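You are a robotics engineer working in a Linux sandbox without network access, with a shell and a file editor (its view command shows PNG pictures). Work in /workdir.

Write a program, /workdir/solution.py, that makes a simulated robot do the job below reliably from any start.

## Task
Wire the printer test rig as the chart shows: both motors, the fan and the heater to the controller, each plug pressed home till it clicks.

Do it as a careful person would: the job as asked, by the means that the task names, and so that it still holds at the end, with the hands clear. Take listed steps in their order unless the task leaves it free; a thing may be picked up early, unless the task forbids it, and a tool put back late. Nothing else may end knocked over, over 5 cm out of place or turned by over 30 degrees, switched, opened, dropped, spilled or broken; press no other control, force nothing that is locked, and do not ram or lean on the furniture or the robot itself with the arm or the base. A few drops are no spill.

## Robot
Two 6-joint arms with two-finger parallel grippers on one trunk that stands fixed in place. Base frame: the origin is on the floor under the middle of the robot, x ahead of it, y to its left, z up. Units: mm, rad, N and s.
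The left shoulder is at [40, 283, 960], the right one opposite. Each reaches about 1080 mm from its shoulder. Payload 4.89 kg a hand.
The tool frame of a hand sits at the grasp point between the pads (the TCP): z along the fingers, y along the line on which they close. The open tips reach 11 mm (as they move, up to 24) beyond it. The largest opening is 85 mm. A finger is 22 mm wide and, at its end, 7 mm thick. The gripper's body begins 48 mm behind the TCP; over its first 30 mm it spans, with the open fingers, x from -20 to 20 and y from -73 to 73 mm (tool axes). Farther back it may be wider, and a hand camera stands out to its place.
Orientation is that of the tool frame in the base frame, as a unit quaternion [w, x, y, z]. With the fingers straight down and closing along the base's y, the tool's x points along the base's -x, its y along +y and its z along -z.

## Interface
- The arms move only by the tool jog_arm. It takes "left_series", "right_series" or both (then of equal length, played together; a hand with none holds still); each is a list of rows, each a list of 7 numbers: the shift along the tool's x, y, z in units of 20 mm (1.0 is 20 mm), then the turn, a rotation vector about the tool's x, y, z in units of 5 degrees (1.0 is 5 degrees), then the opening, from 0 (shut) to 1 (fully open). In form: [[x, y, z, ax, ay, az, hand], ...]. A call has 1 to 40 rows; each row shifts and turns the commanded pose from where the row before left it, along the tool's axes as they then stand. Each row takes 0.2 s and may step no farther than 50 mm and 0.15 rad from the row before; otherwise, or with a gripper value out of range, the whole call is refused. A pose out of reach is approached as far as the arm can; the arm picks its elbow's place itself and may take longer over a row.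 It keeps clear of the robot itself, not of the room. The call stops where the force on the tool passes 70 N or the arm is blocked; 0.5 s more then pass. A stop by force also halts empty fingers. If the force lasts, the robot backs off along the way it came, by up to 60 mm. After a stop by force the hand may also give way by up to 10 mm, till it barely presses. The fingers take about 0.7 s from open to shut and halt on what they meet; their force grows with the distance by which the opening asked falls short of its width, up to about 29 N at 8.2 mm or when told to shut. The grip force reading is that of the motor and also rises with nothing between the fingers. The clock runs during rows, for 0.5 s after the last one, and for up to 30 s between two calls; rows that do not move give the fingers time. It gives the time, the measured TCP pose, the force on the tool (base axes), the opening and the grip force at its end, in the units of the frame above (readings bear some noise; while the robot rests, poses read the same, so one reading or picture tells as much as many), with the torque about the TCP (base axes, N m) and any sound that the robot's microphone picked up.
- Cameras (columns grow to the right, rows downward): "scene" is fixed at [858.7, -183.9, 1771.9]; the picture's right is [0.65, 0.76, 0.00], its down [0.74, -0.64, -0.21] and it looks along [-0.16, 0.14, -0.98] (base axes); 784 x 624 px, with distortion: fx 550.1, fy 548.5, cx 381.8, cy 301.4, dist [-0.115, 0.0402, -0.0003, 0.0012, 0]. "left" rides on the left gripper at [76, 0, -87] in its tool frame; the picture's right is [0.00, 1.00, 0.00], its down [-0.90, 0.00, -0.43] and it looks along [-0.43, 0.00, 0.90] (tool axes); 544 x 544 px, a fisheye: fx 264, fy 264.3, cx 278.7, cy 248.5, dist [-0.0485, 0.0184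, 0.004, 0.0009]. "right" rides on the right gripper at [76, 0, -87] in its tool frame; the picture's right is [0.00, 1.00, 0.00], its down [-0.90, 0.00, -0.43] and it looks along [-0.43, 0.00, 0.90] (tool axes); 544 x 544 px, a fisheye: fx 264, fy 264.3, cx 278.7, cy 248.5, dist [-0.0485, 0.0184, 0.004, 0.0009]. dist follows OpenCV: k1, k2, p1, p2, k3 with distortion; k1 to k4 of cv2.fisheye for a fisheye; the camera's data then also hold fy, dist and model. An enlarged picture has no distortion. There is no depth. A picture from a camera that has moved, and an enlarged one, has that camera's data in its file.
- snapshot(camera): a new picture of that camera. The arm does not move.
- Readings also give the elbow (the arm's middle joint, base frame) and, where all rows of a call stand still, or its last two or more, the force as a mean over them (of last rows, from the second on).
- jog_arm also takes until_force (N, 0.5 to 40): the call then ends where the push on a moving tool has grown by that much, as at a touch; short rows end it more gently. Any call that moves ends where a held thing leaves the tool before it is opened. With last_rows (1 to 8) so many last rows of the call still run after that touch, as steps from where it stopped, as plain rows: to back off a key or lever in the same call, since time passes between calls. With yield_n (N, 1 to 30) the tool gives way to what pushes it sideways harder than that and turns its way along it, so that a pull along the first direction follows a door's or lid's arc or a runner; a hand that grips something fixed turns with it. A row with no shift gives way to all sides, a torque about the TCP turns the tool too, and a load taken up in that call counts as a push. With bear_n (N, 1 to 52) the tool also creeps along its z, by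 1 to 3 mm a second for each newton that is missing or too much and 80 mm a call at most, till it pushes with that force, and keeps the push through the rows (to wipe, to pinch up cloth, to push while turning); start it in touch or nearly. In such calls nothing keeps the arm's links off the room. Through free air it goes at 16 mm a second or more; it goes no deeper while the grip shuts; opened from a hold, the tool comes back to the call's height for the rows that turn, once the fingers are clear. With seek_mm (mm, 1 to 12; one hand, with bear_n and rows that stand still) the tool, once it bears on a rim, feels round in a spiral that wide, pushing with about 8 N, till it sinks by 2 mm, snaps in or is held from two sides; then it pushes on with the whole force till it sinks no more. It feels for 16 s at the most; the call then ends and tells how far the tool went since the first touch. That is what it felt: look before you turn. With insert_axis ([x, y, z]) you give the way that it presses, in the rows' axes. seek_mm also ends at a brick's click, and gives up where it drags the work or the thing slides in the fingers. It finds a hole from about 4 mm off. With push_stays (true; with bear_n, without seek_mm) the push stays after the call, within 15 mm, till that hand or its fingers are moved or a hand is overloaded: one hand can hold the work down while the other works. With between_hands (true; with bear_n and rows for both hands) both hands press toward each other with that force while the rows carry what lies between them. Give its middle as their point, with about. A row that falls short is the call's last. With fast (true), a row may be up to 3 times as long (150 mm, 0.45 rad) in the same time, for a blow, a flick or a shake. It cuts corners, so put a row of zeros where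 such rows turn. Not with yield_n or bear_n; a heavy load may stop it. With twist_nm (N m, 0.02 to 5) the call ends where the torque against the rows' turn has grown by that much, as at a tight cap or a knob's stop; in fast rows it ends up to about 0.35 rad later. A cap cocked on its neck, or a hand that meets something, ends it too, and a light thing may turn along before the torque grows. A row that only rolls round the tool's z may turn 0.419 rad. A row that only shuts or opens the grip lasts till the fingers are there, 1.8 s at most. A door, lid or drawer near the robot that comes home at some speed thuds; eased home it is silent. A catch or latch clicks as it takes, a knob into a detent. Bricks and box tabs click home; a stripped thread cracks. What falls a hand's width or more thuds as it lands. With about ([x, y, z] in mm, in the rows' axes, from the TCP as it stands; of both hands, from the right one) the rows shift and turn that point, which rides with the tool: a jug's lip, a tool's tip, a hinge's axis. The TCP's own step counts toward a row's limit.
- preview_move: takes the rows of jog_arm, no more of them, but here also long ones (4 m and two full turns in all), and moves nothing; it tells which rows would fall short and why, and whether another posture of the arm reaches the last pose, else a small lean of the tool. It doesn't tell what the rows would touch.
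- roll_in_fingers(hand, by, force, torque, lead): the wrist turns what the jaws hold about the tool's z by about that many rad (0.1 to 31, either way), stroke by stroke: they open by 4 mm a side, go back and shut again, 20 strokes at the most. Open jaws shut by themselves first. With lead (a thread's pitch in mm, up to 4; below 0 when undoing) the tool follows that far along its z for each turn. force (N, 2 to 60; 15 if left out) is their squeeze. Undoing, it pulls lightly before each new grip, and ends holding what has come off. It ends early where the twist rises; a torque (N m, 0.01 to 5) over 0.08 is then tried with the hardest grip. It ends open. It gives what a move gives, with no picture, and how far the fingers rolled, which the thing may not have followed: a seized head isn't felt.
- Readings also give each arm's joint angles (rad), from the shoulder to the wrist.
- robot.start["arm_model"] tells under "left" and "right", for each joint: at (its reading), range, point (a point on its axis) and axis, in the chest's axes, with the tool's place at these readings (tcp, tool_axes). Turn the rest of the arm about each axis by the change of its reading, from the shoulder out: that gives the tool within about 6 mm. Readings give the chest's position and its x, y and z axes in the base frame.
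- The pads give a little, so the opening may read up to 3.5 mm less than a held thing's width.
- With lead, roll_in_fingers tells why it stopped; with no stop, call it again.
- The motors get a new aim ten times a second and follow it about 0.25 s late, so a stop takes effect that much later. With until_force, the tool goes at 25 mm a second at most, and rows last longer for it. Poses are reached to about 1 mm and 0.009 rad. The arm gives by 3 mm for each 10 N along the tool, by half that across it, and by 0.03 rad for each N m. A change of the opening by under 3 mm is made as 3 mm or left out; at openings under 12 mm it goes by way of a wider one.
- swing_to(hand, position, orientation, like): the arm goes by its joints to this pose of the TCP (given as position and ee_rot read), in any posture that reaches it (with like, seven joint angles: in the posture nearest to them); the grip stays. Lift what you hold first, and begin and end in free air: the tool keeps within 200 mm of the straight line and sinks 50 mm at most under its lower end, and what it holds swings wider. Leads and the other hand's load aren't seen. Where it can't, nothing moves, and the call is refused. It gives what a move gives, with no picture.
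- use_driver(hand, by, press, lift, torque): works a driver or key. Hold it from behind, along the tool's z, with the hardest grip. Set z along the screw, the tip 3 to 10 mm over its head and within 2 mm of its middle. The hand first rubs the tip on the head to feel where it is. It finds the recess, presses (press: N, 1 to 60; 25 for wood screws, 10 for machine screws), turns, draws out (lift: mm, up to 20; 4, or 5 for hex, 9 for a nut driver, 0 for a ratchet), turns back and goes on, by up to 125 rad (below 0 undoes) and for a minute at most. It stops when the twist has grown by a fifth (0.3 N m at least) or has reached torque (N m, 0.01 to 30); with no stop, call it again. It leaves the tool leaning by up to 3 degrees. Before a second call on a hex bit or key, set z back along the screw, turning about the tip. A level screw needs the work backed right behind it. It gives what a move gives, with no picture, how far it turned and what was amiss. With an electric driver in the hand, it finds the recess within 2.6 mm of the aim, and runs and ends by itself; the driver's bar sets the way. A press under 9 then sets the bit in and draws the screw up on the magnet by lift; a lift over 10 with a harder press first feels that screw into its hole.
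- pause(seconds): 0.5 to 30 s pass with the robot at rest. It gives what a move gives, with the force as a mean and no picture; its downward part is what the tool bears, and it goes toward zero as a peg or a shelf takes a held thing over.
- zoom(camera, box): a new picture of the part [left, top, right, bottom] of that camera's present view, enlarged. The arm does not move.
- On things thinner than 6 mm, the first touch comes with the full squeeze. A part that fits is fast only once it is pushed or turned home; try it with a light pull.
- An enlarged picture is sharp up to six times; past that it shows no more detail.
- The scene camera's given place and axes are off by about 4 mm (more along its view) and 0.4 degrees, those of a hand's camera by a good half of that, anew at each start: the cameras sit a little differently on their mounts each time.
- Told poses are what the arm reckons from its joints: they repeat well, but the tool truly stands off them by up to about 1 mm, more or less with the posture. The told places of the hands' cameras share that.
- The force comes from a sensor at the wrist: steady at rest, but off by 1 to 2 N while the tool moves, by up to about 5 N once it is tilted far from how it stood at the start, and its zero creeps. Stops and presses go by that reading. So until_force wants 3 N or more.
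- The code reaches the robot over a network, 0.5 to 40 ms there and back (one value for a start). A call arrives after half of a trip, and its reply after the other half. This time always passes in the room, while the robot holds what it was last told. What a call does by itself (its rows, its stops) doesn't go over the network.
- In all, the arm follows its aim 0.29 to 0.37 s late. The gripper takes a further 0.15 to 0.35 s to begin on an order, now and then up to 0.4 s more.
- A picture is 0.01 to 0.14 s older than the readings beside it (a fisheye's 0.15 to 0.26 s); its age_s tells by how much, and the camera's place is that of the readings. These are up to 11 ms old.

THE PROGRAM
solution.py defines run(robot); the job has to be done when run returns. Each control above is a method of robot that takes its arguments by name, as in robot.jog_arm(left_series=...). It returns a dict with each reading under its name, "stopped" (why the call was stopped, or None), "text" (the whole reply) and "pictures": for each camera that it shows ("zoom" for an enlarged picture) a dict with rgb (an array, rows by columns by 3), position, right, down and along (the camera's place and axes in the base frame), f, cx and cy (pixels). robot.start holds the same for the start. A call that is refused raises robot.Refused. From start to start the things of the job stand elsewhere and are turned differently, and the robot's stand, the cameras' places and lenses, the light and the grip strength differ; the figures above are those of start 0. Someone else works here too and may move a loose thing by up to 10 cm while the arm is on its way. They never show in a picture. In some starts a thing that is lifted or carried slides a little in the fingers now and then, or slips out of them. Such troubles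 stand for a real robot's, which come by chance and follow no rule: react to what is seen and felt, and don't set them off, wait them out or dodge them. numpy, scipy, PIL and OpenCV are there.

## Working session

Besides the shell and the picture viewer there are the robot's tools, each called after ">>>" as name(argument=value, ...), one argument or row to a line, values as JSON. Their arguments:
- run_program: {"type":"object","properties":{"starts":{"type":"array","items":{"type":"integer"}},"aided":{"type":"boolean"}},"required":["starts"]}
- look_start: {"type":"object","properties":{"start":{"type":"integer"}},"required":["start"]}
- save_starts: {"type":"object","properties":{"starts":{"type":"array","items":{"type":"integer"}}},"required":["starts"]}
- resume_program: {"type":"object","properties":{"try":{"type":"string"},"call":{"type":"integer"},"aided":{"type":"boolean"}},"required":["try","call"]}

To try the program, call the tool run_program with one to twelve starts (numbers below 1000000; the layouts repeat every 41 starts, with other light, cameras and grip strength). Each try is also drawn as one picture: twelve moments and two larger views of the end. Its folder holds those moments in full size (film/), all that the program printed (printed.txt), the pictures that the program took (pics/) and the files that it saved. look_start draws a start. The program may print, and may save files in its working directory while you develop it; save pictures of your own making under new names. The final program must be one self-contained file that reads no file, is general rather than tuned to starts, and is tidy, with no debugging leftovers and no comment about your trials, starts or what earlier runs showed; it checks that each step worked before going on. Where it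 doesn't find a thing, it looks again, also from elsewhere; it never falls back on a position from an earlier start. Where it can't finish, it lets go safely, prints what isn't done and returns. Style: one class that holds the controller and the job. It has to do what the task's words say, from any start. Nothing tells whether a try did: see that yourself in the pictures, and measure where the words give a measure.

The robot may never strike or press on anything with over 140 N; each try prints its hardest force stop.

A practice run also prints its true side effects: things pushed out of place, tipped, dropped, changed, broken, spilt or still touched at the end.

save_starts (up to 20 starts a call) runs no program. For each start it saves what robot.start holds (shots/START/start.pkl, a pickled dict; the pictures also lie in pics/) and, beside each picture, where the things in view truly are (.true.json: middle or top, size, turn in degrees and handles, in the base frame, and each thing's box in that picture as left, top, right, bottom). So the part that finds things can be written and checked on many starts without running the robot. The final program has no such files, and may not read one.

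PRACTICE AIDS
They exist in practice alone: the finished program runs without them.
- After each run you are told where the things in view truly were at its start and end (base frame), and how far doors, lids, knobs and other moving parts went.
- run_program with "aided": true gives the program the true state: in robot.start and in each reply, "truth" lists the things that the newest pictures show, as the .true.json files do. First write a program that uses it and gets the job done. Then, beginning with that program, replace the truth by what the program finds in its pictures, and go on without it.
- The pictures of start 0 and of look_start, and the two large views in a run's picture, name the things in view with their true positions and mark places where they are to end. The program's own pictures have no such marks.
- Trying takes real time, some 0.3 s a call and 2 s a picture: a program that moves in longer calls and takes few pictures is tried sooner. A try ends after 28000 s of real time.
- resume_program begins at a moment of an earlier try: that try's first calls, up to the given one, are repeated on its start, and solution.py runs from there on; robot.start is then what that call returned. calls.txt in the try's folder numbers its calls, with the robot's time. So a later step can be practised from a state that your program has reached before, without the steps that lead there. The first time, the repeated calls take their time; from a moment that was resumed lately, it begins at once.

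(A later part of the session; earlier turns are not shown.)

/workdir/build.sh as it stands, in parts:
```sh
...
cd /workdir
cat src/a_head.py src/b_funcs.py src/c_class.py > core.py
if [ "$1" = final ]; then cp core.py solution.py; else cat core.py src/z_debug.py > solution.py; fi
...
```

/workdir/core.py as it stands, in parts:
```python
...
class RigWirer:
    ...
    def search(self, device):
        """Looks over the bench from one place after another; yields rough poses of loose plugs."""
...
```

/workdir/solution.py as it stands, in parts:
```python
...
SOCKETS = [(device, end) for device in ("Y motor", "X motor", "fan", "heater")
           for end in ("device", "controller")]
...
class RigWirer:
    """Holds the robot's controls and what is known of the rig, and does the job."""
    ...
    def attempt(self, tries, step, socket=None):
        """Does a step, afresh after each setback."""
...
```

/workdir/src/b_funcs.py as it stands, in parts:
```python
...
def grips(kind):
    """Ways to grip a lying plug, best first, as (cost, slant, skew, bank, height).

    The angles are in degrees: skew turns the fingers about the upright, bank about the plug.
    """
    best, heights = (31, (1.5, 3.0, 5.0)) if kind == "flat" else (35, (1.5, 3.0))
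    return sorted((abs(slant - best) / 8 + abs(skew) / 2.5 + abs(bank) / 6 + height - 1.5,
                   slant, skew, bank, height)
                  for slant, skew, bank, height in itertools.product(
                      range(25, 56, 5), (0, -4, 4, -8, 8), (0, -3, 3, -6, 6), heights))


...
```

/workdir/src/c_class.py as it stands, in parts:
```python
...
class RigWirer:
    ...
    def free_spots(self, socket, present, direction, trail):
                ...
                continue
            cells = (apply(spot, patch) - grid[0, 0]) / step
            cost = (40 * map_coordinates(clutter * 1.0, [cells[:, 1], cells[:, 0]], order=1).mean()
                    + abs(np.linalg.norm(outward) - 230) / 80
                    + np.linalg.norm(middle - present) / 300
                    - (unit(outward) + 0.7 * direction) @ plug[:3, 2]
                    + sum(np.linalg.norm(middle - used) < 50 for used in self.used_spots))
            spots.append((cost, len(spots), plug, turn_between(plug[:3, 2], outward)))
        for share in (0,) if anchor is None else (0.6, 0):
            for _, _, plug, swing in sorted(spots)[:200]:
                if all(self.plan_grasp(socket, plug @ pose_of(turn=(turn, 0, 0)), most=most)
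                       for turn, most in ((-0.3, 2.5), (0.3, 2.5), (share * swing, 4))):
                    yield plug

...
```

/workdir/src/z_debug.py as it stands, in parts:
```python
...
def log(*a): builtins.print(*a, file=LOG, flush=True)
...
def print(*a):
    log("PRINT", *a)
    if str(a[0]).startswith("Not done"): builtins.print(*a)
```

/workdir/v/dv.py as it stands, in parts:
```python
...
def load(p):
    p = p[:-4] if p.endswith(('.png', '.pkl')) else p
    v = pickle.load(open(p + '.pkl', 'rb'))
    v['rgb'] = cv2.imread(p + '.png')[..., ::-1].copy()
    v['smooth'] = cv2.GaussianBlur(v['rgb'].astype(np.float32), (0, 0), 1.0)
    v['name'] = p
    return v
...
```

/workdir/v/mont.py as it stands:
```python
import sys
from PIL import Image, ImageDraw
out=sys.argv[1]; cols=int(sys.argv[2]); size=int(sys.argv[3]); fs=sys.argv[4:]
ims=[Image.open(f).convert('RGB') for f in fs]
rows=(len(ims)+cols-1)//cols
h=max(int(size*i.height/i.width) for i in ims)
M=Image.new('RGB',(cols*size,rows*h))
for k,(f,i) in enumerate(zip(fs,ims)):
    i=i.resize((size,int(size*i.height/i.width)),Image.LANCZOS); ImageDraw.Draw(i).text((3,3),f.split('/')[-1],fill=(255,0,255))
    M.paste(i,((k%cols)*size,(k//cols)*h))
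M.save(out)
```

```bash
cd /workdir && sed -i '$ d' solution.py && cat >> solution.py <<'E'
def do_job(self):
    self.attempt(2, self.park_left_arm)
    self.attempt(3, self.set_up)
    for socket in SOCKETS[4:]:
        self.attempt(6, self.connect, socket)
RigWirer.do_job = do_job
E
tail -12 solution.py
```

```text
    log("PRINT", *a)
    if str(a[0]).startswith("Not done"): builtins.print(*a)
_grips = grips
def grips(kind):
    if kind == "flat": return _grips(kind)
    return sorted((c + (0 if s == 65 else 3), s, sk, b, h) for c, s, sk, b, h in [(c, 65 if s == 35 else s, sk, b, h) for c, s, sk, b, h in _grips(kind)])
def do_job(self):
    self.attempt(2, self.park_left_arm)
    self.attempt(3, self.set_up)
    for socket in SOCKETS[4:]:
        self.attempt(6, self.connect, socket)
RigWirer.do_job = do_job
```

>>> run_program(
  starts=[127,128,131],
  aided=true,
)

```text
start 127: the program ran to its end; ended at 430 s after 257 calls; force stops 0; side effects: none; picture: runs/042_start127/film.png
truly, at the start (base frame, mm): red lead middle [494.0, -182.0, 743.0]; red plug middle [382.0, -176.0, 747.0], turned -15.0 degrees; red plug middle [392.0, -133.0, 747.0], turned -5.0 degrees; green lead middle [373.0, -85.0, 743.0]; green plug middle [264.0, -52.0, 747.0], turned -36.0 degrees; green plug middle [286.0, -14.0, 747.0], turned -21.0 degrees; blue lead middle [852.0, -114.0, 742.0]; blue plug middle [950.0, -167.0, 746.0], turned 121.0 degrees; blue plug middle [963.0, -125.0, 746.0], turned 168.0 degrees; yellow lead middle [761.0, -38.0, 742.0]; yellow plug middle [867.0, -74.0, 746.0], turned -171.0 degrees; yellow plug middle [872.0, -30.0, 746.0], turned 167.0 degrees; wiring chart middle [631.0, 337.0, 873.0], turned 3.0 degrees
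truly, at the end (base frame, mm): red lead middle [494.0, -182.0, 743.0]; red plug middle [382.0, -176.0, 747.0], turned -15.0 degrees; red plug middle [392.0, -133.0, 747.0], turned -5.0 degrees; green lead middle [373.0, -85.0, 743.0]; green plug middle [286.0, -14.0, 747.0], turned -21.0 degrees; blue lead middle [687.0, 85.0, 809.0]; blue plug middle [650.0, 82.0, 792.0], turned -118.0 degrees; blue plug middle [780.0, 82.0, 792.0], turned -91.0 degrees; yellow lead middle [754.0, 89.0, 811.0]; yellow plug middle [690.0, 82.0, 792.0], turned -91.0 degrees; yellow plug middle [865.0, 82.0, 792.0], turned -68.0 degrees; wiring chart middle [631.0, 337.0, 873.0], turned 3.0 degrees

start 128: the program ran to its end; ended at 284 s after 193 calls; force stops 0; side effects: none; picture: runs/042_start128/film.png
truly, at the start (base frame, mm): red lead middle [427.0, -252.0, 743.0]; red plug middle [316.0, -229.0, 747.0], turned -23.0 degrees; red plug middle [333.0, -189.0, 747.0], turned -14.0 degrees; green lead middle [375.0, -96.0, 743.0]; green plug middle [262.0, -96.0, 747.0], turned -18.0 degrees; green plug middle [271.0, -53.0, 747.0], turned -1.0 degrees; blue lead middle [719.0, -212.0, 742.0]; blue plug middle [823.0, -251.0, 746.0], turned 128.0 degrees; blue plug middle [831.0, -208.0, 746.0], turned 175.0 degrees; yellow lead middle [809.0, -101.0, 742.0]; yellow plug middle [908.0, -148.0, 746.0], turned -176.0 degrees; yellow plug middle [921.0, -106.0, 746.0], turned 154.0 degrees; wiring chart middle [632.0, 242.0, 873.0], turned -2.0 degrees
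truly, at the end (base frame, mm): red lead middle [427.0, -252.0, 743.0]; red plug middle [316.0, -229.0, 747.0], turned -23.0 degrees; red plug middle [333.0, -189.0, 747.0], turned -14.0 degrees; green lead middle [375.0, -96.0, 743.0]; green plug middle [262.0, -96.0, 747.0], turned -18.0 degrees; green plug middle [271.0, -53.0, 747.0], turned -1.0 degrees; blue lead middle [711.0, 47.0, 825.0]; blue plug middle [650.0, -17.0, 793.0], turned -151.0 degrees; blue plug middle [780.0, -18.0, 792.0], turned -90.0 degrees; yellow lead middle [760.0, -14.0, 805.0]; yellow plug middle [690.0, -18.0, 792.0], turned -150.0 degrees; yellow plug middle [865.0, -18.0, 792.0], turned -90.0 degrees; wiring chart middle [632.0, 242.0, 873.0], turned -2.0 degrees

start 131: the program ran to its end; ended at 276 s after 186 calls; force stops 0; side effects: none; picture: runs/042_start131/film.png
truly, at the start (base frame, mm): red lead middle [381.0, -98.0, 743.0]; red plug middle [272.0, -130.0, 747.0], turned 5.0 degrees; red plug middle [268.0, -86.0, 747.0], turned 12.0 degrees; green lead middle [548.0, -97.0, 743.0]; green plug middle [441.0, -60.0, 747.0], turned -53.0 degrees; green plug middle [463.0, -22.0, 747.0], turned -20.0 degrees; blue lead middle [772.0, -44.0, 743.0]; blue plug middle [844.0, -128.0, 746.0], turned 50.0 degrees; blue plug middle [872.0, -95.0, 746.0], turned -40.0 degrees; yellow lead middle [847.0, -42.0, 742.0]; yellow plug middle [958.0, -53.0, 746.0], turned 99.0 degrees; yellow plug middle [952.0, -10.0, 746.0], turned 142.0 degrees; wiring chart middle [584.0, 324.0, 873.0], turned -1.0 degrees
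truly, at the end (base frame, mm): red lead middle [381.0, -98.0, 743.0]; red plug middle [272.0, -130.0, 747.0], turned 5.0 degrees; red plug middle [268.0, -86.0, 747.0], turned 12.0 degrees; green lead middle [548.0, -97.0, 743.0]; green plug middle [441.0, -60.0, 747.0], turned -53.0 degrees; green plug middle [463.0, -22.0, 747.0], turned -20.0 degrees; blue lead middle [710.0, 146.0, 820.0]; blue plug middle [650.0, 82.0, 792.0], turned -150.0 degrees; blue plug middle [780.0, 82.0, 792.0], turned -89.0 degrees; yellow lead middle [761.0, 82.0, 804.0]; yellow plug middle [690.0, 82.0, 792.0], turned -150.0 degrees; yellow plug middle [865.0, 82.0, 792.0], turned -89.0 degrees; wiring chart middle [584.0, 324.0, 873.0], turned -1.0 degrees
```

```bash
cd /workdir && python3 v/ins.py runs/042_*; grep -A16 "^> press " runs/042_start128/log.txt | cut -c1-170 | head -60; grep "^< plan_grasp" runs/042_*/log.txt | cut -c1-170
```

```text
== runs/042_start127
fan,dev #29 m take h015:.54 h016:.67 * in sh0.90
fan,con #68 m RELOCATE#77 !'the plug lay awkwardly and was moved')
fan,con #97 m take h029:.59 h030:.64 * in sh1.17
heater,dev #135 m take h037:.53 h038:.50 * in sh2.48 !'the plug is not home')
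heater,dev #176 sh2.21 PRESS_FROM_BEHIND#182 in sh0.85
heater,con #203 m take h048:.53 SWEEP@048 h049:.60 SWEEP@050 in PRESS_FROM_BEHIND#239 * in sh0.75 real 391 cpu 23
== runs/042_start128
fan,dev #29 m take h015:.59 h016:.70 RIM h018:.66 * in sh1.40
fan,con #78 m take h025:.62 h026:.69 * in sh1.96
heater,dev #116 m take h033:.57 h034:.62 * in sh1.47
heater,con #155 m take h041:.59 h042:.68 * in sh2.03 real 269 cpu 23
== runs/042_start131
fan,dev #29 m take h015:.60 h016:.69 * in sh1.24
fan,con #68 m take h023:.60 h024:.72 * in sh1.38
heater,dev #107 m take h031:.55 h032:.63 * in sh0.99
heater,con #147 m take h039:.59 h040:.69 * in sh1.07 real 265 cpu 20
> press 804.64 20 #54
    55 t80.6 P[781.8 -40.1 813.6]z[  0  92 -40]x[  1 -40 -92] F [-0.7  1.   0.3] w 14.0 22.8 
    56 t81.6 P[782.  -40.2 813.5]z[  0  92 -39]x[  1 -39 -92] F [-0.7  1.1  4.5] w 14.0 22.7 
    57 t82.7 P[782.  -40.4 813.4]z[  0  92 -39]x[  1 -39 -92] F [-2.2  0.9  8.7] w 14.0 22.8 
    58 t83.7 P[781.9 -40.4 813.4]z[  0  92 -40]x[  1 -40 -92] F [-0.7  0.9 -1.4] w 14.0 22.5 
< press False
    59 t84.7 P[781.8 -40.5 817.4]z[  0  92 -40]x[  1 -40 -92] F [-0.4  1.4 -2.9] w 14.0 22.6 
    60 t85.5 P[781.3 -39.7 822.7]z[  0  92 -40]x[  1 -40 -92] F [-0.3  1.  -3.3] w 14.0 23.0 
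> check_hold #60
    pic v018_check_hold
      truth in tool blue plug [ 0.7  1.3 27.3] -89.0 1 [780.0, -15.0, 811.0]
< fit_held [P[780.9 -18.6 798.8]z[  -1   -1 -100]x[   1 -100    1],0.00,0.66]
> cords_on [fan,device] #62
    pic v019_cords_on
< cords_on 0 0
> way_in [fan,device] #63
< way_in [[0. 0. 0.]]
--
> press 804.45 20 #64
    65 t91.1 P[781.  -41.5 812.7]z[  1  92 -39]x[  1 -39 -92] F [-0.5  1.  -0.9] w 14.0 22.2 
    66 t92.1 P[781.  -41.2 812. ]z[  1  92 -40]x[  1 -40 -92] F [-3.1 -0.4  2. ] w 14.0 22.9 
    67 t93.1 P[780.7 -41.5 810.8]z[  1  92 -39]x[  1 -39 -92] F [-1.1  1.1  3.2] w 14.0 22.9 
    68 t94.2 P[780.7 -41.3 809.8]z[  1  92 -39]x[  1 -39 -92] F [ 0.4 -0.2  5.3] w 14.0 23.3 
    69 t95.2 P[780.7 -41.6 808.8]z[  1  92 -39]x[  2 -39 -92] F [-2.4  0.8  7.8] w 14.0 22.7 
    70 t96.2 P[780.7 -41.6 808.2]z[  1  92 -39]x[  2 -39 -92] F [-2.9  0.6 11.1] w 14.0 22.8 
    71 t97.2 P[780.7 -41.5 804. ]z[  1  92 -39]x[  2 -39 -92] F [0.9 2.4 7.2] w 14.0 22.8  heard: snap
    72 t98.2 P[780.8 -41.3 804.2]z[  1  92 -39]x[  1 -39 -92] F [ 0.4  0.8 -1.6] w 14.0 22.5 
< press True
> let_go [fan,device] #72
    73 t100.0 P[780.8 -41.3 804.2]z[  1  92 -39]x[  1 -39 -92] F [-0.4  0.7 -2.1] w 26.0 0.1 
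    74 t101.5 P[779.1 -82.6 822. ]z[  1  92 -39]x[  1 -39 -92] F [-0.6  1.1 -2.6] w 25.6 0.2 
    75 t107.5 P[780.9 -82.3 951.8]z[  1  92 -39]x[  1 -39 -92] F [-0.2  1.1 -3.2] w 25.6 0.1 {'until_force': 4}
> standing_height [fan,device] #75
    76 t109.0 P[782.4 -89.5 921.5]z[  0  70 -71]x[  0 -71 -70] F [ 0.1  0.7 -1.2] w 25.6 0.1 
    pic v020_standing_height
--
> press 805.20 20 #103
    104 t142.8 P[651.5 -41.3 813.8]z[  0  90 -44]x[  1 -44 -90] F [-1.6  1.6  1. ] w 14.0 22.3 
    105 t143.8 P[651.4 -41.1 812.3]z[  0  90 -44]x[  1 -44 -90] F [-1.4  1.8  3. ] w 14.0 22.7 
    106 t144.9 P[651.5 -41.4 811.2]z[  0  90 -44]x[  1 -44 -90] F [-1.8  1.9  4.7] w 14.0 22.5 
    107 t145.9 P[651.3 -41.2 810.4]z[  0  90 -43]x[  1 -43 -90] F [-2.7  1.5  8.1] w 14.0 22.7 
    108 t146.9 P[651.4 -41.6 809.8]z[  0  90 -43]x[  1 -43 -90] F [-2.8  1.2 10.5] w 14.0 23.2 
    109 t147.9 P[651.1 -41.5 806. ]z[  1  90 -44]x[  1 -44 -90] F [0.6 1.5 5.7] w 14.0 23.3  heard: snap
    110 t148.9 P[651.3 -41.4 806. ]z[  0  90 -44]x[  1 -44 -90] F [-0.2  2.1 -1.7] w 14.0 22.8 
< press True
> let_go [fan,controller] #110
    111 t150.8 P[651.4 -41.4 806.9]z[  0  90 -44]x[  1 -44 -90] F [-0.8  1.1 -2.2] w 25.6 0.1 
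    112 t152.2 P[649.6 -81.3 826.1]z[  0  90 -44]x[  1 -44 -90] F [-0.8  1.3 -2.6] w 25.6 0.0 
    113 t164.8 P[ 652.6 -251.9  957.3]z[  0  90 -44]x[  1 -44 -90] F [-0.4  1.4 -2.7] w 25.6 0.0 {'until_force': 4}
> standing_height [fan,controller] #113
    114 t166.7 P[651.2 -88.  920.9]z[  0  71 -71]x[ -1 -71 -71] F [ 0.2  0.3 -1.3] w 25.6 0.0 
    pic v028_standing_height
< fit_plug [P[651.4 -18.8 782.7]z[  -1    0 -100]x[100  -1  -1],1.00]
--
> press 805.42 20 #141
    142 t205.6 P[866.6 -41.4 813.7]z[  1  91 -41]x[  0 -41 -91] F [-1.1  1.7  0.1] w 14.0 23.1 
    143 t206.7 P[866.3 -41.1 812.6]z[  1  91 -41]x[  1 -41 -91] F [-1.   1.7  2.3] w 14.0 22.9 
    144 t207.7 P[866.3 -41.2 812.1]z[  1  91 -41]x[  1 -41 -91] F [-1.6  1.9  4.2] w 14.0 23.0 
    145 t208.7 P[866.5 -41.5 810.9]z[  1  92 -40]x[  1 -40 -92] F [-2.1  1.9  5.7] w 14.0 22.9 
    146 t209.7 P[866.5 -41.5 810.4]z[  1  92 -40]x[  1 -40 -92] F [-2.3  1.8  7.6] w 14.0 22.7 
runs/042_start127/log.txt:< plan_grasp [P[ 951.8 -122.   768.3]z[ 40 -12 -91]x[ 87 -27  42],P[13.1  0.  30.2]z[91  0 42]x[ 42   0 -91],21.00]
runs/042_start127/log.txt:< plan_grasp [P[ 830.4 -120.   768.3]z[ 18 -38 -91]x[ 39 -82  42],P[13.1  0.  30.2]z[91  0 42]x[ 42   0 -91],21.00]
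runs/042_start127/log.txt:< plan_grasp [P[860.7 -28.9 768.4]z[ 42  -5 -91]x[ 90 -11  42],P[13.1  0.  30.2]z[91  0 42]x[ 42   0 -91],21.00]
runs/042_start127/log.txt:< plan_grasp [P[868.8 -62.7 768.3]z[ 28 -32 -91]x[ 59 -68  42],P[13.1  0.  30.2]z[91  0 42]x[ 42   0 -91],21.00]
runs/042_start128/log.txt:< plan_grasp [P[ 818.8 -206.7  768.6]z[ 42  -7 -91]x[ 89 -15  42],P[13.1  0.  30.2]z[91  0 42]x[ 42   0 -91],21.00]
runs/042_start128/log.txt:< plan_grasp [P[ 798.5 -200.2  768.6]z[ 20 -37 -91]x[ 43 -80  42],P[13.1  0.  30.2]z[91  0 42]x[ 42   0 -91],21.00]
runs/042_start128/log.txt:< plan_grasp [P[ 910.2 -103.6  768.7]z[ 40 -13 -91]x[ 87 -27  42],P[13.1  0.  30.2]z[91  0 42]x[ 42   0 -91],21.00]
runs/042_start128/log.txt:< plan_grasp [P[ 899.6 -142.7  768.7]z[ 32 -28 -91]x[ 68 -60  42],P[13.1  0.  30.2]z[91  0 42]x[ 42   0 -91],21.00]
runs/042_start131/log.txt:< plan_grasp [P[861.3 -87.  768.4]z[ 34 -26 -91]x[ 72 -55  42],P[13.1  0.  30.2]z[91  0 42]x[ 42   0 -91],21.00]
runs/042_start131/log.txt:< plan_grasp [P[817.6 -95.5 768.4]z[ 24 -35 -91]x[ 51 -75  42],P[13.1  0.  30.2]z[91  0 42]x[ 42   0 -91],21.00]
runs/042_start131/log.txt:< plan_grasp [P[939.5 -10.  768.4]z[ 42   2 -91]x[91  4 42],P[13.1  0.  30.2]z[91  0 42]x[ 42   0 -91],21.00]
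runs/042_start131/log.txt:< plan_grasp [P[943.3 -45.  768.4]z[ 35 -23 -91]x[ 76 -49  42],P[13.1  0.  30.2]z[91  0 42]x[ 42   0 -91],21.00]
```

```bash
cd /workdir && for d in runs/038_* runs/039_* runs/04[02]_*; do echo -n "$d rigz $(grep adjust $d/log.txt | tail -1 | sed 's/.*P\[\([^]]*\)\].*/\1/' | awk '{print $3}') : "; python3 v/ins.py $d | grep -v "^==" | grep -o "sh[-0-9.N]*" | head -8| tr '\n' ' '; echo; done; ls runs/042_start128
```

```text
runs/038_start84 rigz 780.8 : sh0.14 sh-0.0 sh0.32 sh0.21 sh0.42 sh0.54 sh0.70 sh0.55 
runs/038_start85 rigz 780.3 : sh0.57 sh0.45 sh0.56 sh0.43 sh0.96 sh0.75 sh1.24 sh1.26 
runs/038_start87 rigz 780.8 : sh-0.3 sh-0.3 sh-0.4 sh-0.2 sh0.49 sh0.53 sh0.55 sh0.67 
runs/038_start89 rigz 780.4 : sh-0.1 sh-0.2 sh0.26 sh0.02 sh0.25 sh0.23 sh-0.3 sh0.79 
runs/038_start90 rigz 780.9 : sh-0.0 sh-0.2 sh-0.2 sh-0.3 sh-0.2 sh0.27 sh-0.0 sh0.28 
runs/038_start91 rigz 781.6 : sh-0.5 sh-0.6 sh-0.5 sh-0.5 sh-0.4 sh-0.1 sh-0.2 sh-0.4 
runs/038_start92 rigz 780.7 : sh-0.4 sh-0.4 sh-0.6 sh-0.4 sh0.19 sh0.06 sh-0.2 sh0.31 
runs/038_start93 rigz 780.3 : sh0.11 sh0.02 sh0.18 sh0.49 sh0.47 sh0.77 sh0.36 sh0.45 
runs/038_start94 rigz 779.5 : sh-0.2 sh-0.3 sh-0.0 sh-0.4 sh0.04 sh0.14 sh4.42 sh4.41 
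runs/038_start95 rigz 780.4 : sh0.41 sh0.39 sh0.09 sh0.04 sh0.73 sh0.86 sh0.91 sh0.99 
runs/038_start96 rigz 781.2 : sh-0.2 sh-0.3 sh-0.2 sh-0.5 sh0.11 sh0.52 sh-0.0 sh0.30 
runs/038_start97 rigz 779.8 : sh0.10 sh-0.2 sh0.11 sh-0.0 sh0.16 sh0.54 sh0.02 sh0.56 
runs/039_start100 rigz 780.3 : sh-0.4 sh-0.4 sh-0.5 sh-0.4 sh-0.2 sh0.32 sh0.13 sh-0.0 
runs/039_start101 rigz 780.6 : sh0.09 sh-0.2 sh-0.0 sh-0.2 sh0.03 sh0.21 sh0.27 sh0.56 
runs/039_start123 rigz 780.7 : sh-0.0 sh0.11 sh-0.0 sh-0.3 sh0.08 sh0.19 sh0.27 sh0.35 
runs/039_start124 rigz 780.8 : sh0.08 sh0.09 sh0.78 sh0.08 sh0.82 sh0.74 sh0.59 sh0.59 
runs/039_start125 rigz 780.5 : sh0.26 sh0.45 sh0.75 sh0.46 sh0.60 sh1.07 sh0.87 sh1.13 
runs/039_start126 rigz 780.3 : sh0.50 sh0.34 sh0.80 sh0.02 sh0.48 sh0.88 sh0.72 sh1.14 
runs/039_start129 rigz 780.6 : sh-0.4 sh-0.2 sh0.11 sh-0.3 sh-0.0 sh0.91 sh0.37 sh0.26 
runs/039_start130 rigz 781.2 : sh-0.0 sh-0.0 sh-0.1 sh-0.2 sh0.59 sh0.67 sh0.61 sh0.83 
runs/039_start89 rigz 780.4 : sh0.01 sh-0.0 sh-0.2 sh0.18 sh-0.1 sh0.17 sh0.14 sh0.24 
runs/039_start90 rigz 780.6 : sh0.16 sh-0.3 sh-0.0 sh-0.0 sh0.32 sh0.39 sh0.35 sh0.70 
runs/039_start92 rigz 780.5 : sh-0.1 sh-0.4 sh-0.3 sh-0.4 sh-0.0 sh0.35 sh-0.1 sh0.35 
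runs/039_start98 rigz 780.9 : sh-0.4 sh-0.3 sh-0.1 sh-0.0 sh0.42 sh0.52 sh0.15 sh0.55 
runs/040_start133 rigz 780.4 : sh-0.3 sh-0.2 sh0.04 sh-0.1 sh-0.1 sh0.23 sh0.17 sh-0.0 
runs/042_start127 rigz 780.4 : sh0.90 sh1.17 sh2.48 sh2.21 sh0.85 sh0.75 
runs/042_start128 rigz 780.7 : sh1.40 sh1.96 sh1.47 sh2.03 
runs/042_start131 rigz 780.5 : sh1.24 sh1.38 sh0.99 sh1.07 
calls.txt
d
film
film.png
log.txt
pics
printed.txt
solution.py
```

```bash
cd /workdir && python3 - <<'E'
import pickle,glob,re
for run in ('042_start127','042_start128','042_start131','040_start133','039_start125'):
    L=open(f'runs/{run}/log.txt').read().split('\n')
    for l in L:
        m=re.match(r'\s+pic (v\d+_standing_height)',l)
        if m: pic=m[1]
        if l.startswith('< fit_plug'): fit=l
        if l.startswith('< standing_height'):
            t=pickle.load(open(f'runs/{run}/d/{pic}.truth','rb'))
            import numpy as np
            p=np.array(re.search(r'P\[([^]]*)\]',fit)[1].split(),float)
            q=min((x for x in t if 'plug' in x['name']),key=lambda x:np.linalg.norm(np.array(x['centre'])-p))
            if q['name'][0] in 'by': print(run,pic,l[18:],fit[11:],q['centre'],q.get('yaw'),q.get('tilt'))
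E
python3 v/mont.py /tmp/m.png 4 400 runs/042_start128/d/v0{20,28,36,44}_standing_height.png runs/042_start127/d/*standing_height.png; ls runs/042_start12[78]/d/*standing_height.png
```

```text
042_start127 v018_standing_height 0.90 [P[780.8  81.4 781.3]z[  -1   -1 -100]x[100  -3  -1],1.00] [780.0, 82.0, 792.0] -91.0 1
042_start127 v032_standing_height 1.17 [P[650.7  81.4 781.6]z[  -1    1 -100]x[100   2  -1],0.95] [650.0, 82.0, 792.0] -118.0 1
042_start127 v040_standing_height 2.48 [P[865.5  81.7 782.9]z[  -1    1 -100]x[100  -6  -1],0.85] [865.0, 83.0, 793.0] -65.0 2
042_start127 v042_standing_height 2.21 [P[865.7  81.7 782.6]z[  -1    1 -100]x[100  -6  -1],0.85] [865.0, 83.0, 793.0] -65.0 2
042_start127 v043_standing_height 0.85 [P[865.3  81.6 781.3]z[  -1    3 -100]x[100  -9  -1],0.89] [865.0, 82.0, 792.0] -68.0 0
042_start127 v051_standing_height 0.75 [P[691.   81.5 781.2]z[  -3    2 -100]x[100  -1  -3],1.00] [690.0, 82.0, 792.0] -91.0 2
042_start128 v020_standing_height 1.40 [P[780.9 -19.2 782.1]z[   0   -1 -100]x[100  -2   0],1.00] [780.0, -17.0, 792.0] -90.0 2
042_start128 v028_standing_height 1.96 [P[651.4 -18.8 782.7]z[  -1    0 -100]x[100  -1  -1],1.00] [650.0, -17.0, 793.0] -151.0 2
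042_start128 v036_standing_height 1.47 [P[866.2 -19.  782.2]z[  -1    1 -100]x[ 89 -46  -1],0.88] [865.0, -17.0, 792.0] -90.0 2
042_start128 v044_standing_height 2.03 [P[690.9 -18.9 782.8]z[   0    1 -100]x[100   1   0],1.00] [690.0, -18.0, 792.0] -150.0 2
042_start131 v018_standing_height 1.24 [P[779.7  82.  781.7]z[   1   -1 -100]x[ 91 -42   1],1.00] [780.0, 82.0, 792.0] -89.0 2
042_start131 v026_standing_height 1.38 [P[649.8  82.1 781.8]z[   0    0 -100]x[ 91 -42   0],1.00] [650.0, 82.0, 792.0] -150.0 2
042_start131 v034_standing_height 0.99 [P[864.8  82.2 781.4]z[  -2    2 -100]x[100   1  -1],0.91] [865.0, 82.0, 792.0] -89.0 1
042_start131 v042_standing_height 1.07 [P[689.5  82.2 781.5]z[  -1    0 -100]x[89 45 -1],1.00] [690.0, 82.0, 792.0] -150.0 1
040_start133 v050_standing_height -0.17 [P[830.1 181.1 780.3]z[  -1    0 -100]x[100   0  -1],1.00] [830.0, 181.0, 792.0] -90.0 1
040_start133 v058_standing_height 0.23 [P[700.1 181.4 780.7]z[   0    1 -100]x[ 89 -45   0],1.00] [700.0, 182.0, 792.0] -150.0 1
040_start133 v073_standing_height 0.17 [P[915.2 181.5 780.6]z[   1    2 -100]x[ 99 -16   1],0.97] [915.0, 182.0, 792.0] -128.0 0
040_start133 v114_standing_height 0.48 [P[699.9 181.3 780.9]z[   0    2 -100]x[100   1   0],1.00] [700.0, 182.0, 792.0] -150.0 1
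040_start133 v115_standing_height 0.32 [P[830.1 181.1 780.8]z[  -1    0 -100]x[100   0  -1],1.00] [830.0, 182.0, 792.0] -90.0 0
040_start133 v116_standing_height 0.32 [P[915.3 181.5 780.8]z[   1    2 -100]x[ 99 -16   1],0.97] [915.0, 182.0, 792.0] -128.0 0
040_start133 v154_standing_height 0.30 [P[739.8 181.2 780.7]z[   0    4 -100]x[ 91 -42  -2],1.00] [740.0, 181.0, 792.0] -26.0 2
040_start133 v159_standing_height 0.27 [P[700.1 181.3 780.7]z[   0    1 -100]x[ 90 -45   0],1.00] [700.0, 182.0, 792.0] -150.0 1
040_start133 v160_standing_height 0.23 [P[829.9 181.3 780.7]z[  -1    0 -100]x[90 43 -1],1.00] [830.0, 182.0, 792.0] -90.0 0
040_start133 v161_standing_height 0.28 [P[740.  181.3 780.7]z[   0    4 -100]x[ 91 -42  -2],1.00] [740.0, 181.0, 792.0] -26.0 2
040_start133 v162_standing_height 0.55 [P[915.2 181.5 781. ]z[   4    2 -100]x[ 99 -14   4],0.94] [914.0, 181.0, 793.0] -126.0 3
039_start125 v050_standing_height 0.60 [P[779.7  81.8 781.1]z[   0    0 -100]x[ 89 -45   0],1.00] [780.0, 81.0, 792.0] -90.0 1
039_start125 v058_standing_height 1.07 [P[649.5  81.8 781.5]z[   0    1 -100]x[ 89 -45   0],1.00] [650.0, 82.0, 792.0] -149.0 1
039_start125 v066_standing_height 0.87 [P[864.8  82.1 781.3]z[  -1    2 -100]x[ 89 -45  -2],0.91] [865.0, 82.0, 792.0] -90.0 1
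039_start125 v074_standing_height 1.13 [P[689.5  81.8 781.6]z[   0    1 -100]x[100   2   0],1.00] [690.0, 82.0, 792.0] -149.0 1
039_start125 v079_standing_height 0.95 [P[649.6  81.8 781.4]z[   0    1 -100]x[ 89 -45   0],1.00] [650.0, 82.0, 792.0] -149.0 1
039_start125 v080_standing_height 0.82 [P[779.5  81.7 781.3]z[   0    1 -100]x[89 45  0],0.83] [780.0, 82.0, 792.0] -90.0 0
039_start125 v081_standing_height 0.98 [P[689.6  81.8 781.4]z[   0    0 -100]x[ 89 -46   0],1.00] [690.0, 82.0, 792.0] -149.0 1
039_start125 v082_standing_height 0.91 [P[864.7  82.1 781.4]z[  -1    2 -100]x[ 89 -46  -2],0.91] [865.0, 82.0, 792.0] -90.0 0
runs/042_start127/d/v018_standing_height.png
runs/042_start127/d/v032_standing_height.png
runs/042_start127/d/v040_standing_height.png
runs/042_start127/d/v042_standing_height.png
runs/042_start127/d/v043_standing_height.png
runs/042_start127/d/v051_standing_height.png
runs/042_start128/d/v020_standing_height.png
runs/042_start128/d/v028_standing_height.png
runs/042_start128/d/v036_standing_height.png
runs/042_start128/d/v044_standing_height.png
```

```bash
cd /workdir && python3 - <<'E'
import re
p='src/b_funcs.py'; s=open(p).read()
old='''    best, heights = (31, (1.5, 3.0, 5.0)) if kind == "flat" else (35, (1.5, 3.0))
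'''
new='''    best, steepest, heights = (31, 55, (1.5, 3.0, 5.0)) if kind == "flat" else (35, 65, (1.5, 3.0))
'''
assert old in s; s=s.replace(old,new)
old='''                      range(25, 56, 5), (0, -4, 4, -8, 8), (0, -3, 3, -6, 6), heights))'''
new='''                      range(25, steepest + 1, 5), (0, -4, 4, -8, 8), (0, -3, 3, -6, 6), heights))'''
assert old in s; s=s.replace(old,new); open(p,'w').write(s)
p='src/c_class.py'; s=open(p).read()
old='''        for share in (0,) if anchor is None else (0.6, 0):'''
new='''        for share in (0,) if anchor is None else (1.1, 0.6, 0):'''
assert old in s; s=s.replace(old,new); open(p,'w').write(s)
E
./build.sh; time python3 /tmp/pr.py runs/040_start133 runs/038_start89 runs/038_start92 runs/038_start90
```

```text
040_start133 ('heater', 'device') rig [680. 181.] old dir 0 at [ 179. -230.] | trail 92 spot [ 280. -225.] dir -0 out 0 0.5s
040_start133 ('heater', 'controller') rig [680. 181.] old dir -60 at [  99. -192.] | trail 43 spot [  40. -190.] dir -90 out -136 0.8s
040_start133 ('heater', 'controller') rig [680. 181.] old dir -30 at [ 145. -193.] | trail 44 spot [  40. -190.] dir -90 out -136 0.7s
040_start133 ('heater', 'controller') rig [680. 181.] old dir -30 at [ 124. -181.] | trail 46 spot [  40. -190.] dir -90 out -136 0.8s
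040_start133 ('heater', 'controller') rig [680. 181.] old dir -60 at [ 65. -94.] | trail 66 spot [  40. -190.] dir -90 out -136 0.7s
040_start133 ('heater', 'controller') rig [680. 181.] old dir -90 at [  40. -225.] | trail 65 spot [  40. -190.] dir -90 out -136 0.6s
040_start133 ('heater', 'controller') rig [680. 181.] old dir 0 at  | trail 80 spot [  40. -190.] dir -90 out -136 0.5s
040_start133 ('heater', 'controller') rig [680. 181.] old dir 0 at [  29. -155.] | trail 62 spot [  40. -190.] dir -90 out -136 0.5s
040_start133 ('heater', 'controller') rig [680. 181.] old dir -30 at [  74. -106.] | trail 41 spot [   0. -190.] dir -150 out -141 0.6s
040_start133 ('heater', 'controller') rig [680. 181.] old dir -60 at [  82. -158.] | trail 67 spot [  40. -190.] dir -90 out -136 0.6s
040_start133 ('heater', 'controller') rig [680. 181.] old dir -60 at [  99. -120.] | trail 70 spot [  40. -190.] dir -90 out -136 0.5s
040_start133 ('heater', 'controller') rig [680. 181.] old dir -90 at [   0. -190.] | trail 45 spot [  40. -190.] dir -90 out -136 0.7s
038_start89 ('fan', 'controller') rig [680. 182.] old dir -60 at [ 110. -138.] | trail 45 spot [  80. -225.] dir -60 out -107 0.5s
038_start89 ('heater', 'controller') rig [680. 182.] old dir -60 at [  99. -163.] | trail 41 spot [  40. -190.] dir -90 out -136 0.9s
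038_start92 ('heater', 'device') rig [681. 181.] old dir -30 at [ 153. -152.] | trail 143 spot [ 280. -225.] dir -30 out 0 1.1s
038_start90 ('fan', 'device') rig [630.  82.] old dir 0 at  | an awkward plug cannot be reached 0.5s
038_start90 ('fan', 'controller') rig [630.  82.] old dir -30 at [ 235. -164.] | trail 50 spot [ 280. -190.] dir -30 out -56 0.4s
038_start90 ('fan', 'device') rig [630.  82.] old dir 0 at  | an awkward plug cannot be reached 0.8s
038_start90 ('fan', 'device') rig [630.  82.] old dir 0 at  | an awkward plug cannot be reached 1.0s
038_start90 ('fan', 'device') rig [630.  82.] old dir 0 at  | an awkward plug cannot be reached 0.7s
038_start90 ('fan', 'device') rig [630.  82.] old dir 0 at  | an awkward plug cannot be reached 0.5s
real	0m14.771s
user	0m14.885s
sys	0m0.306s
```

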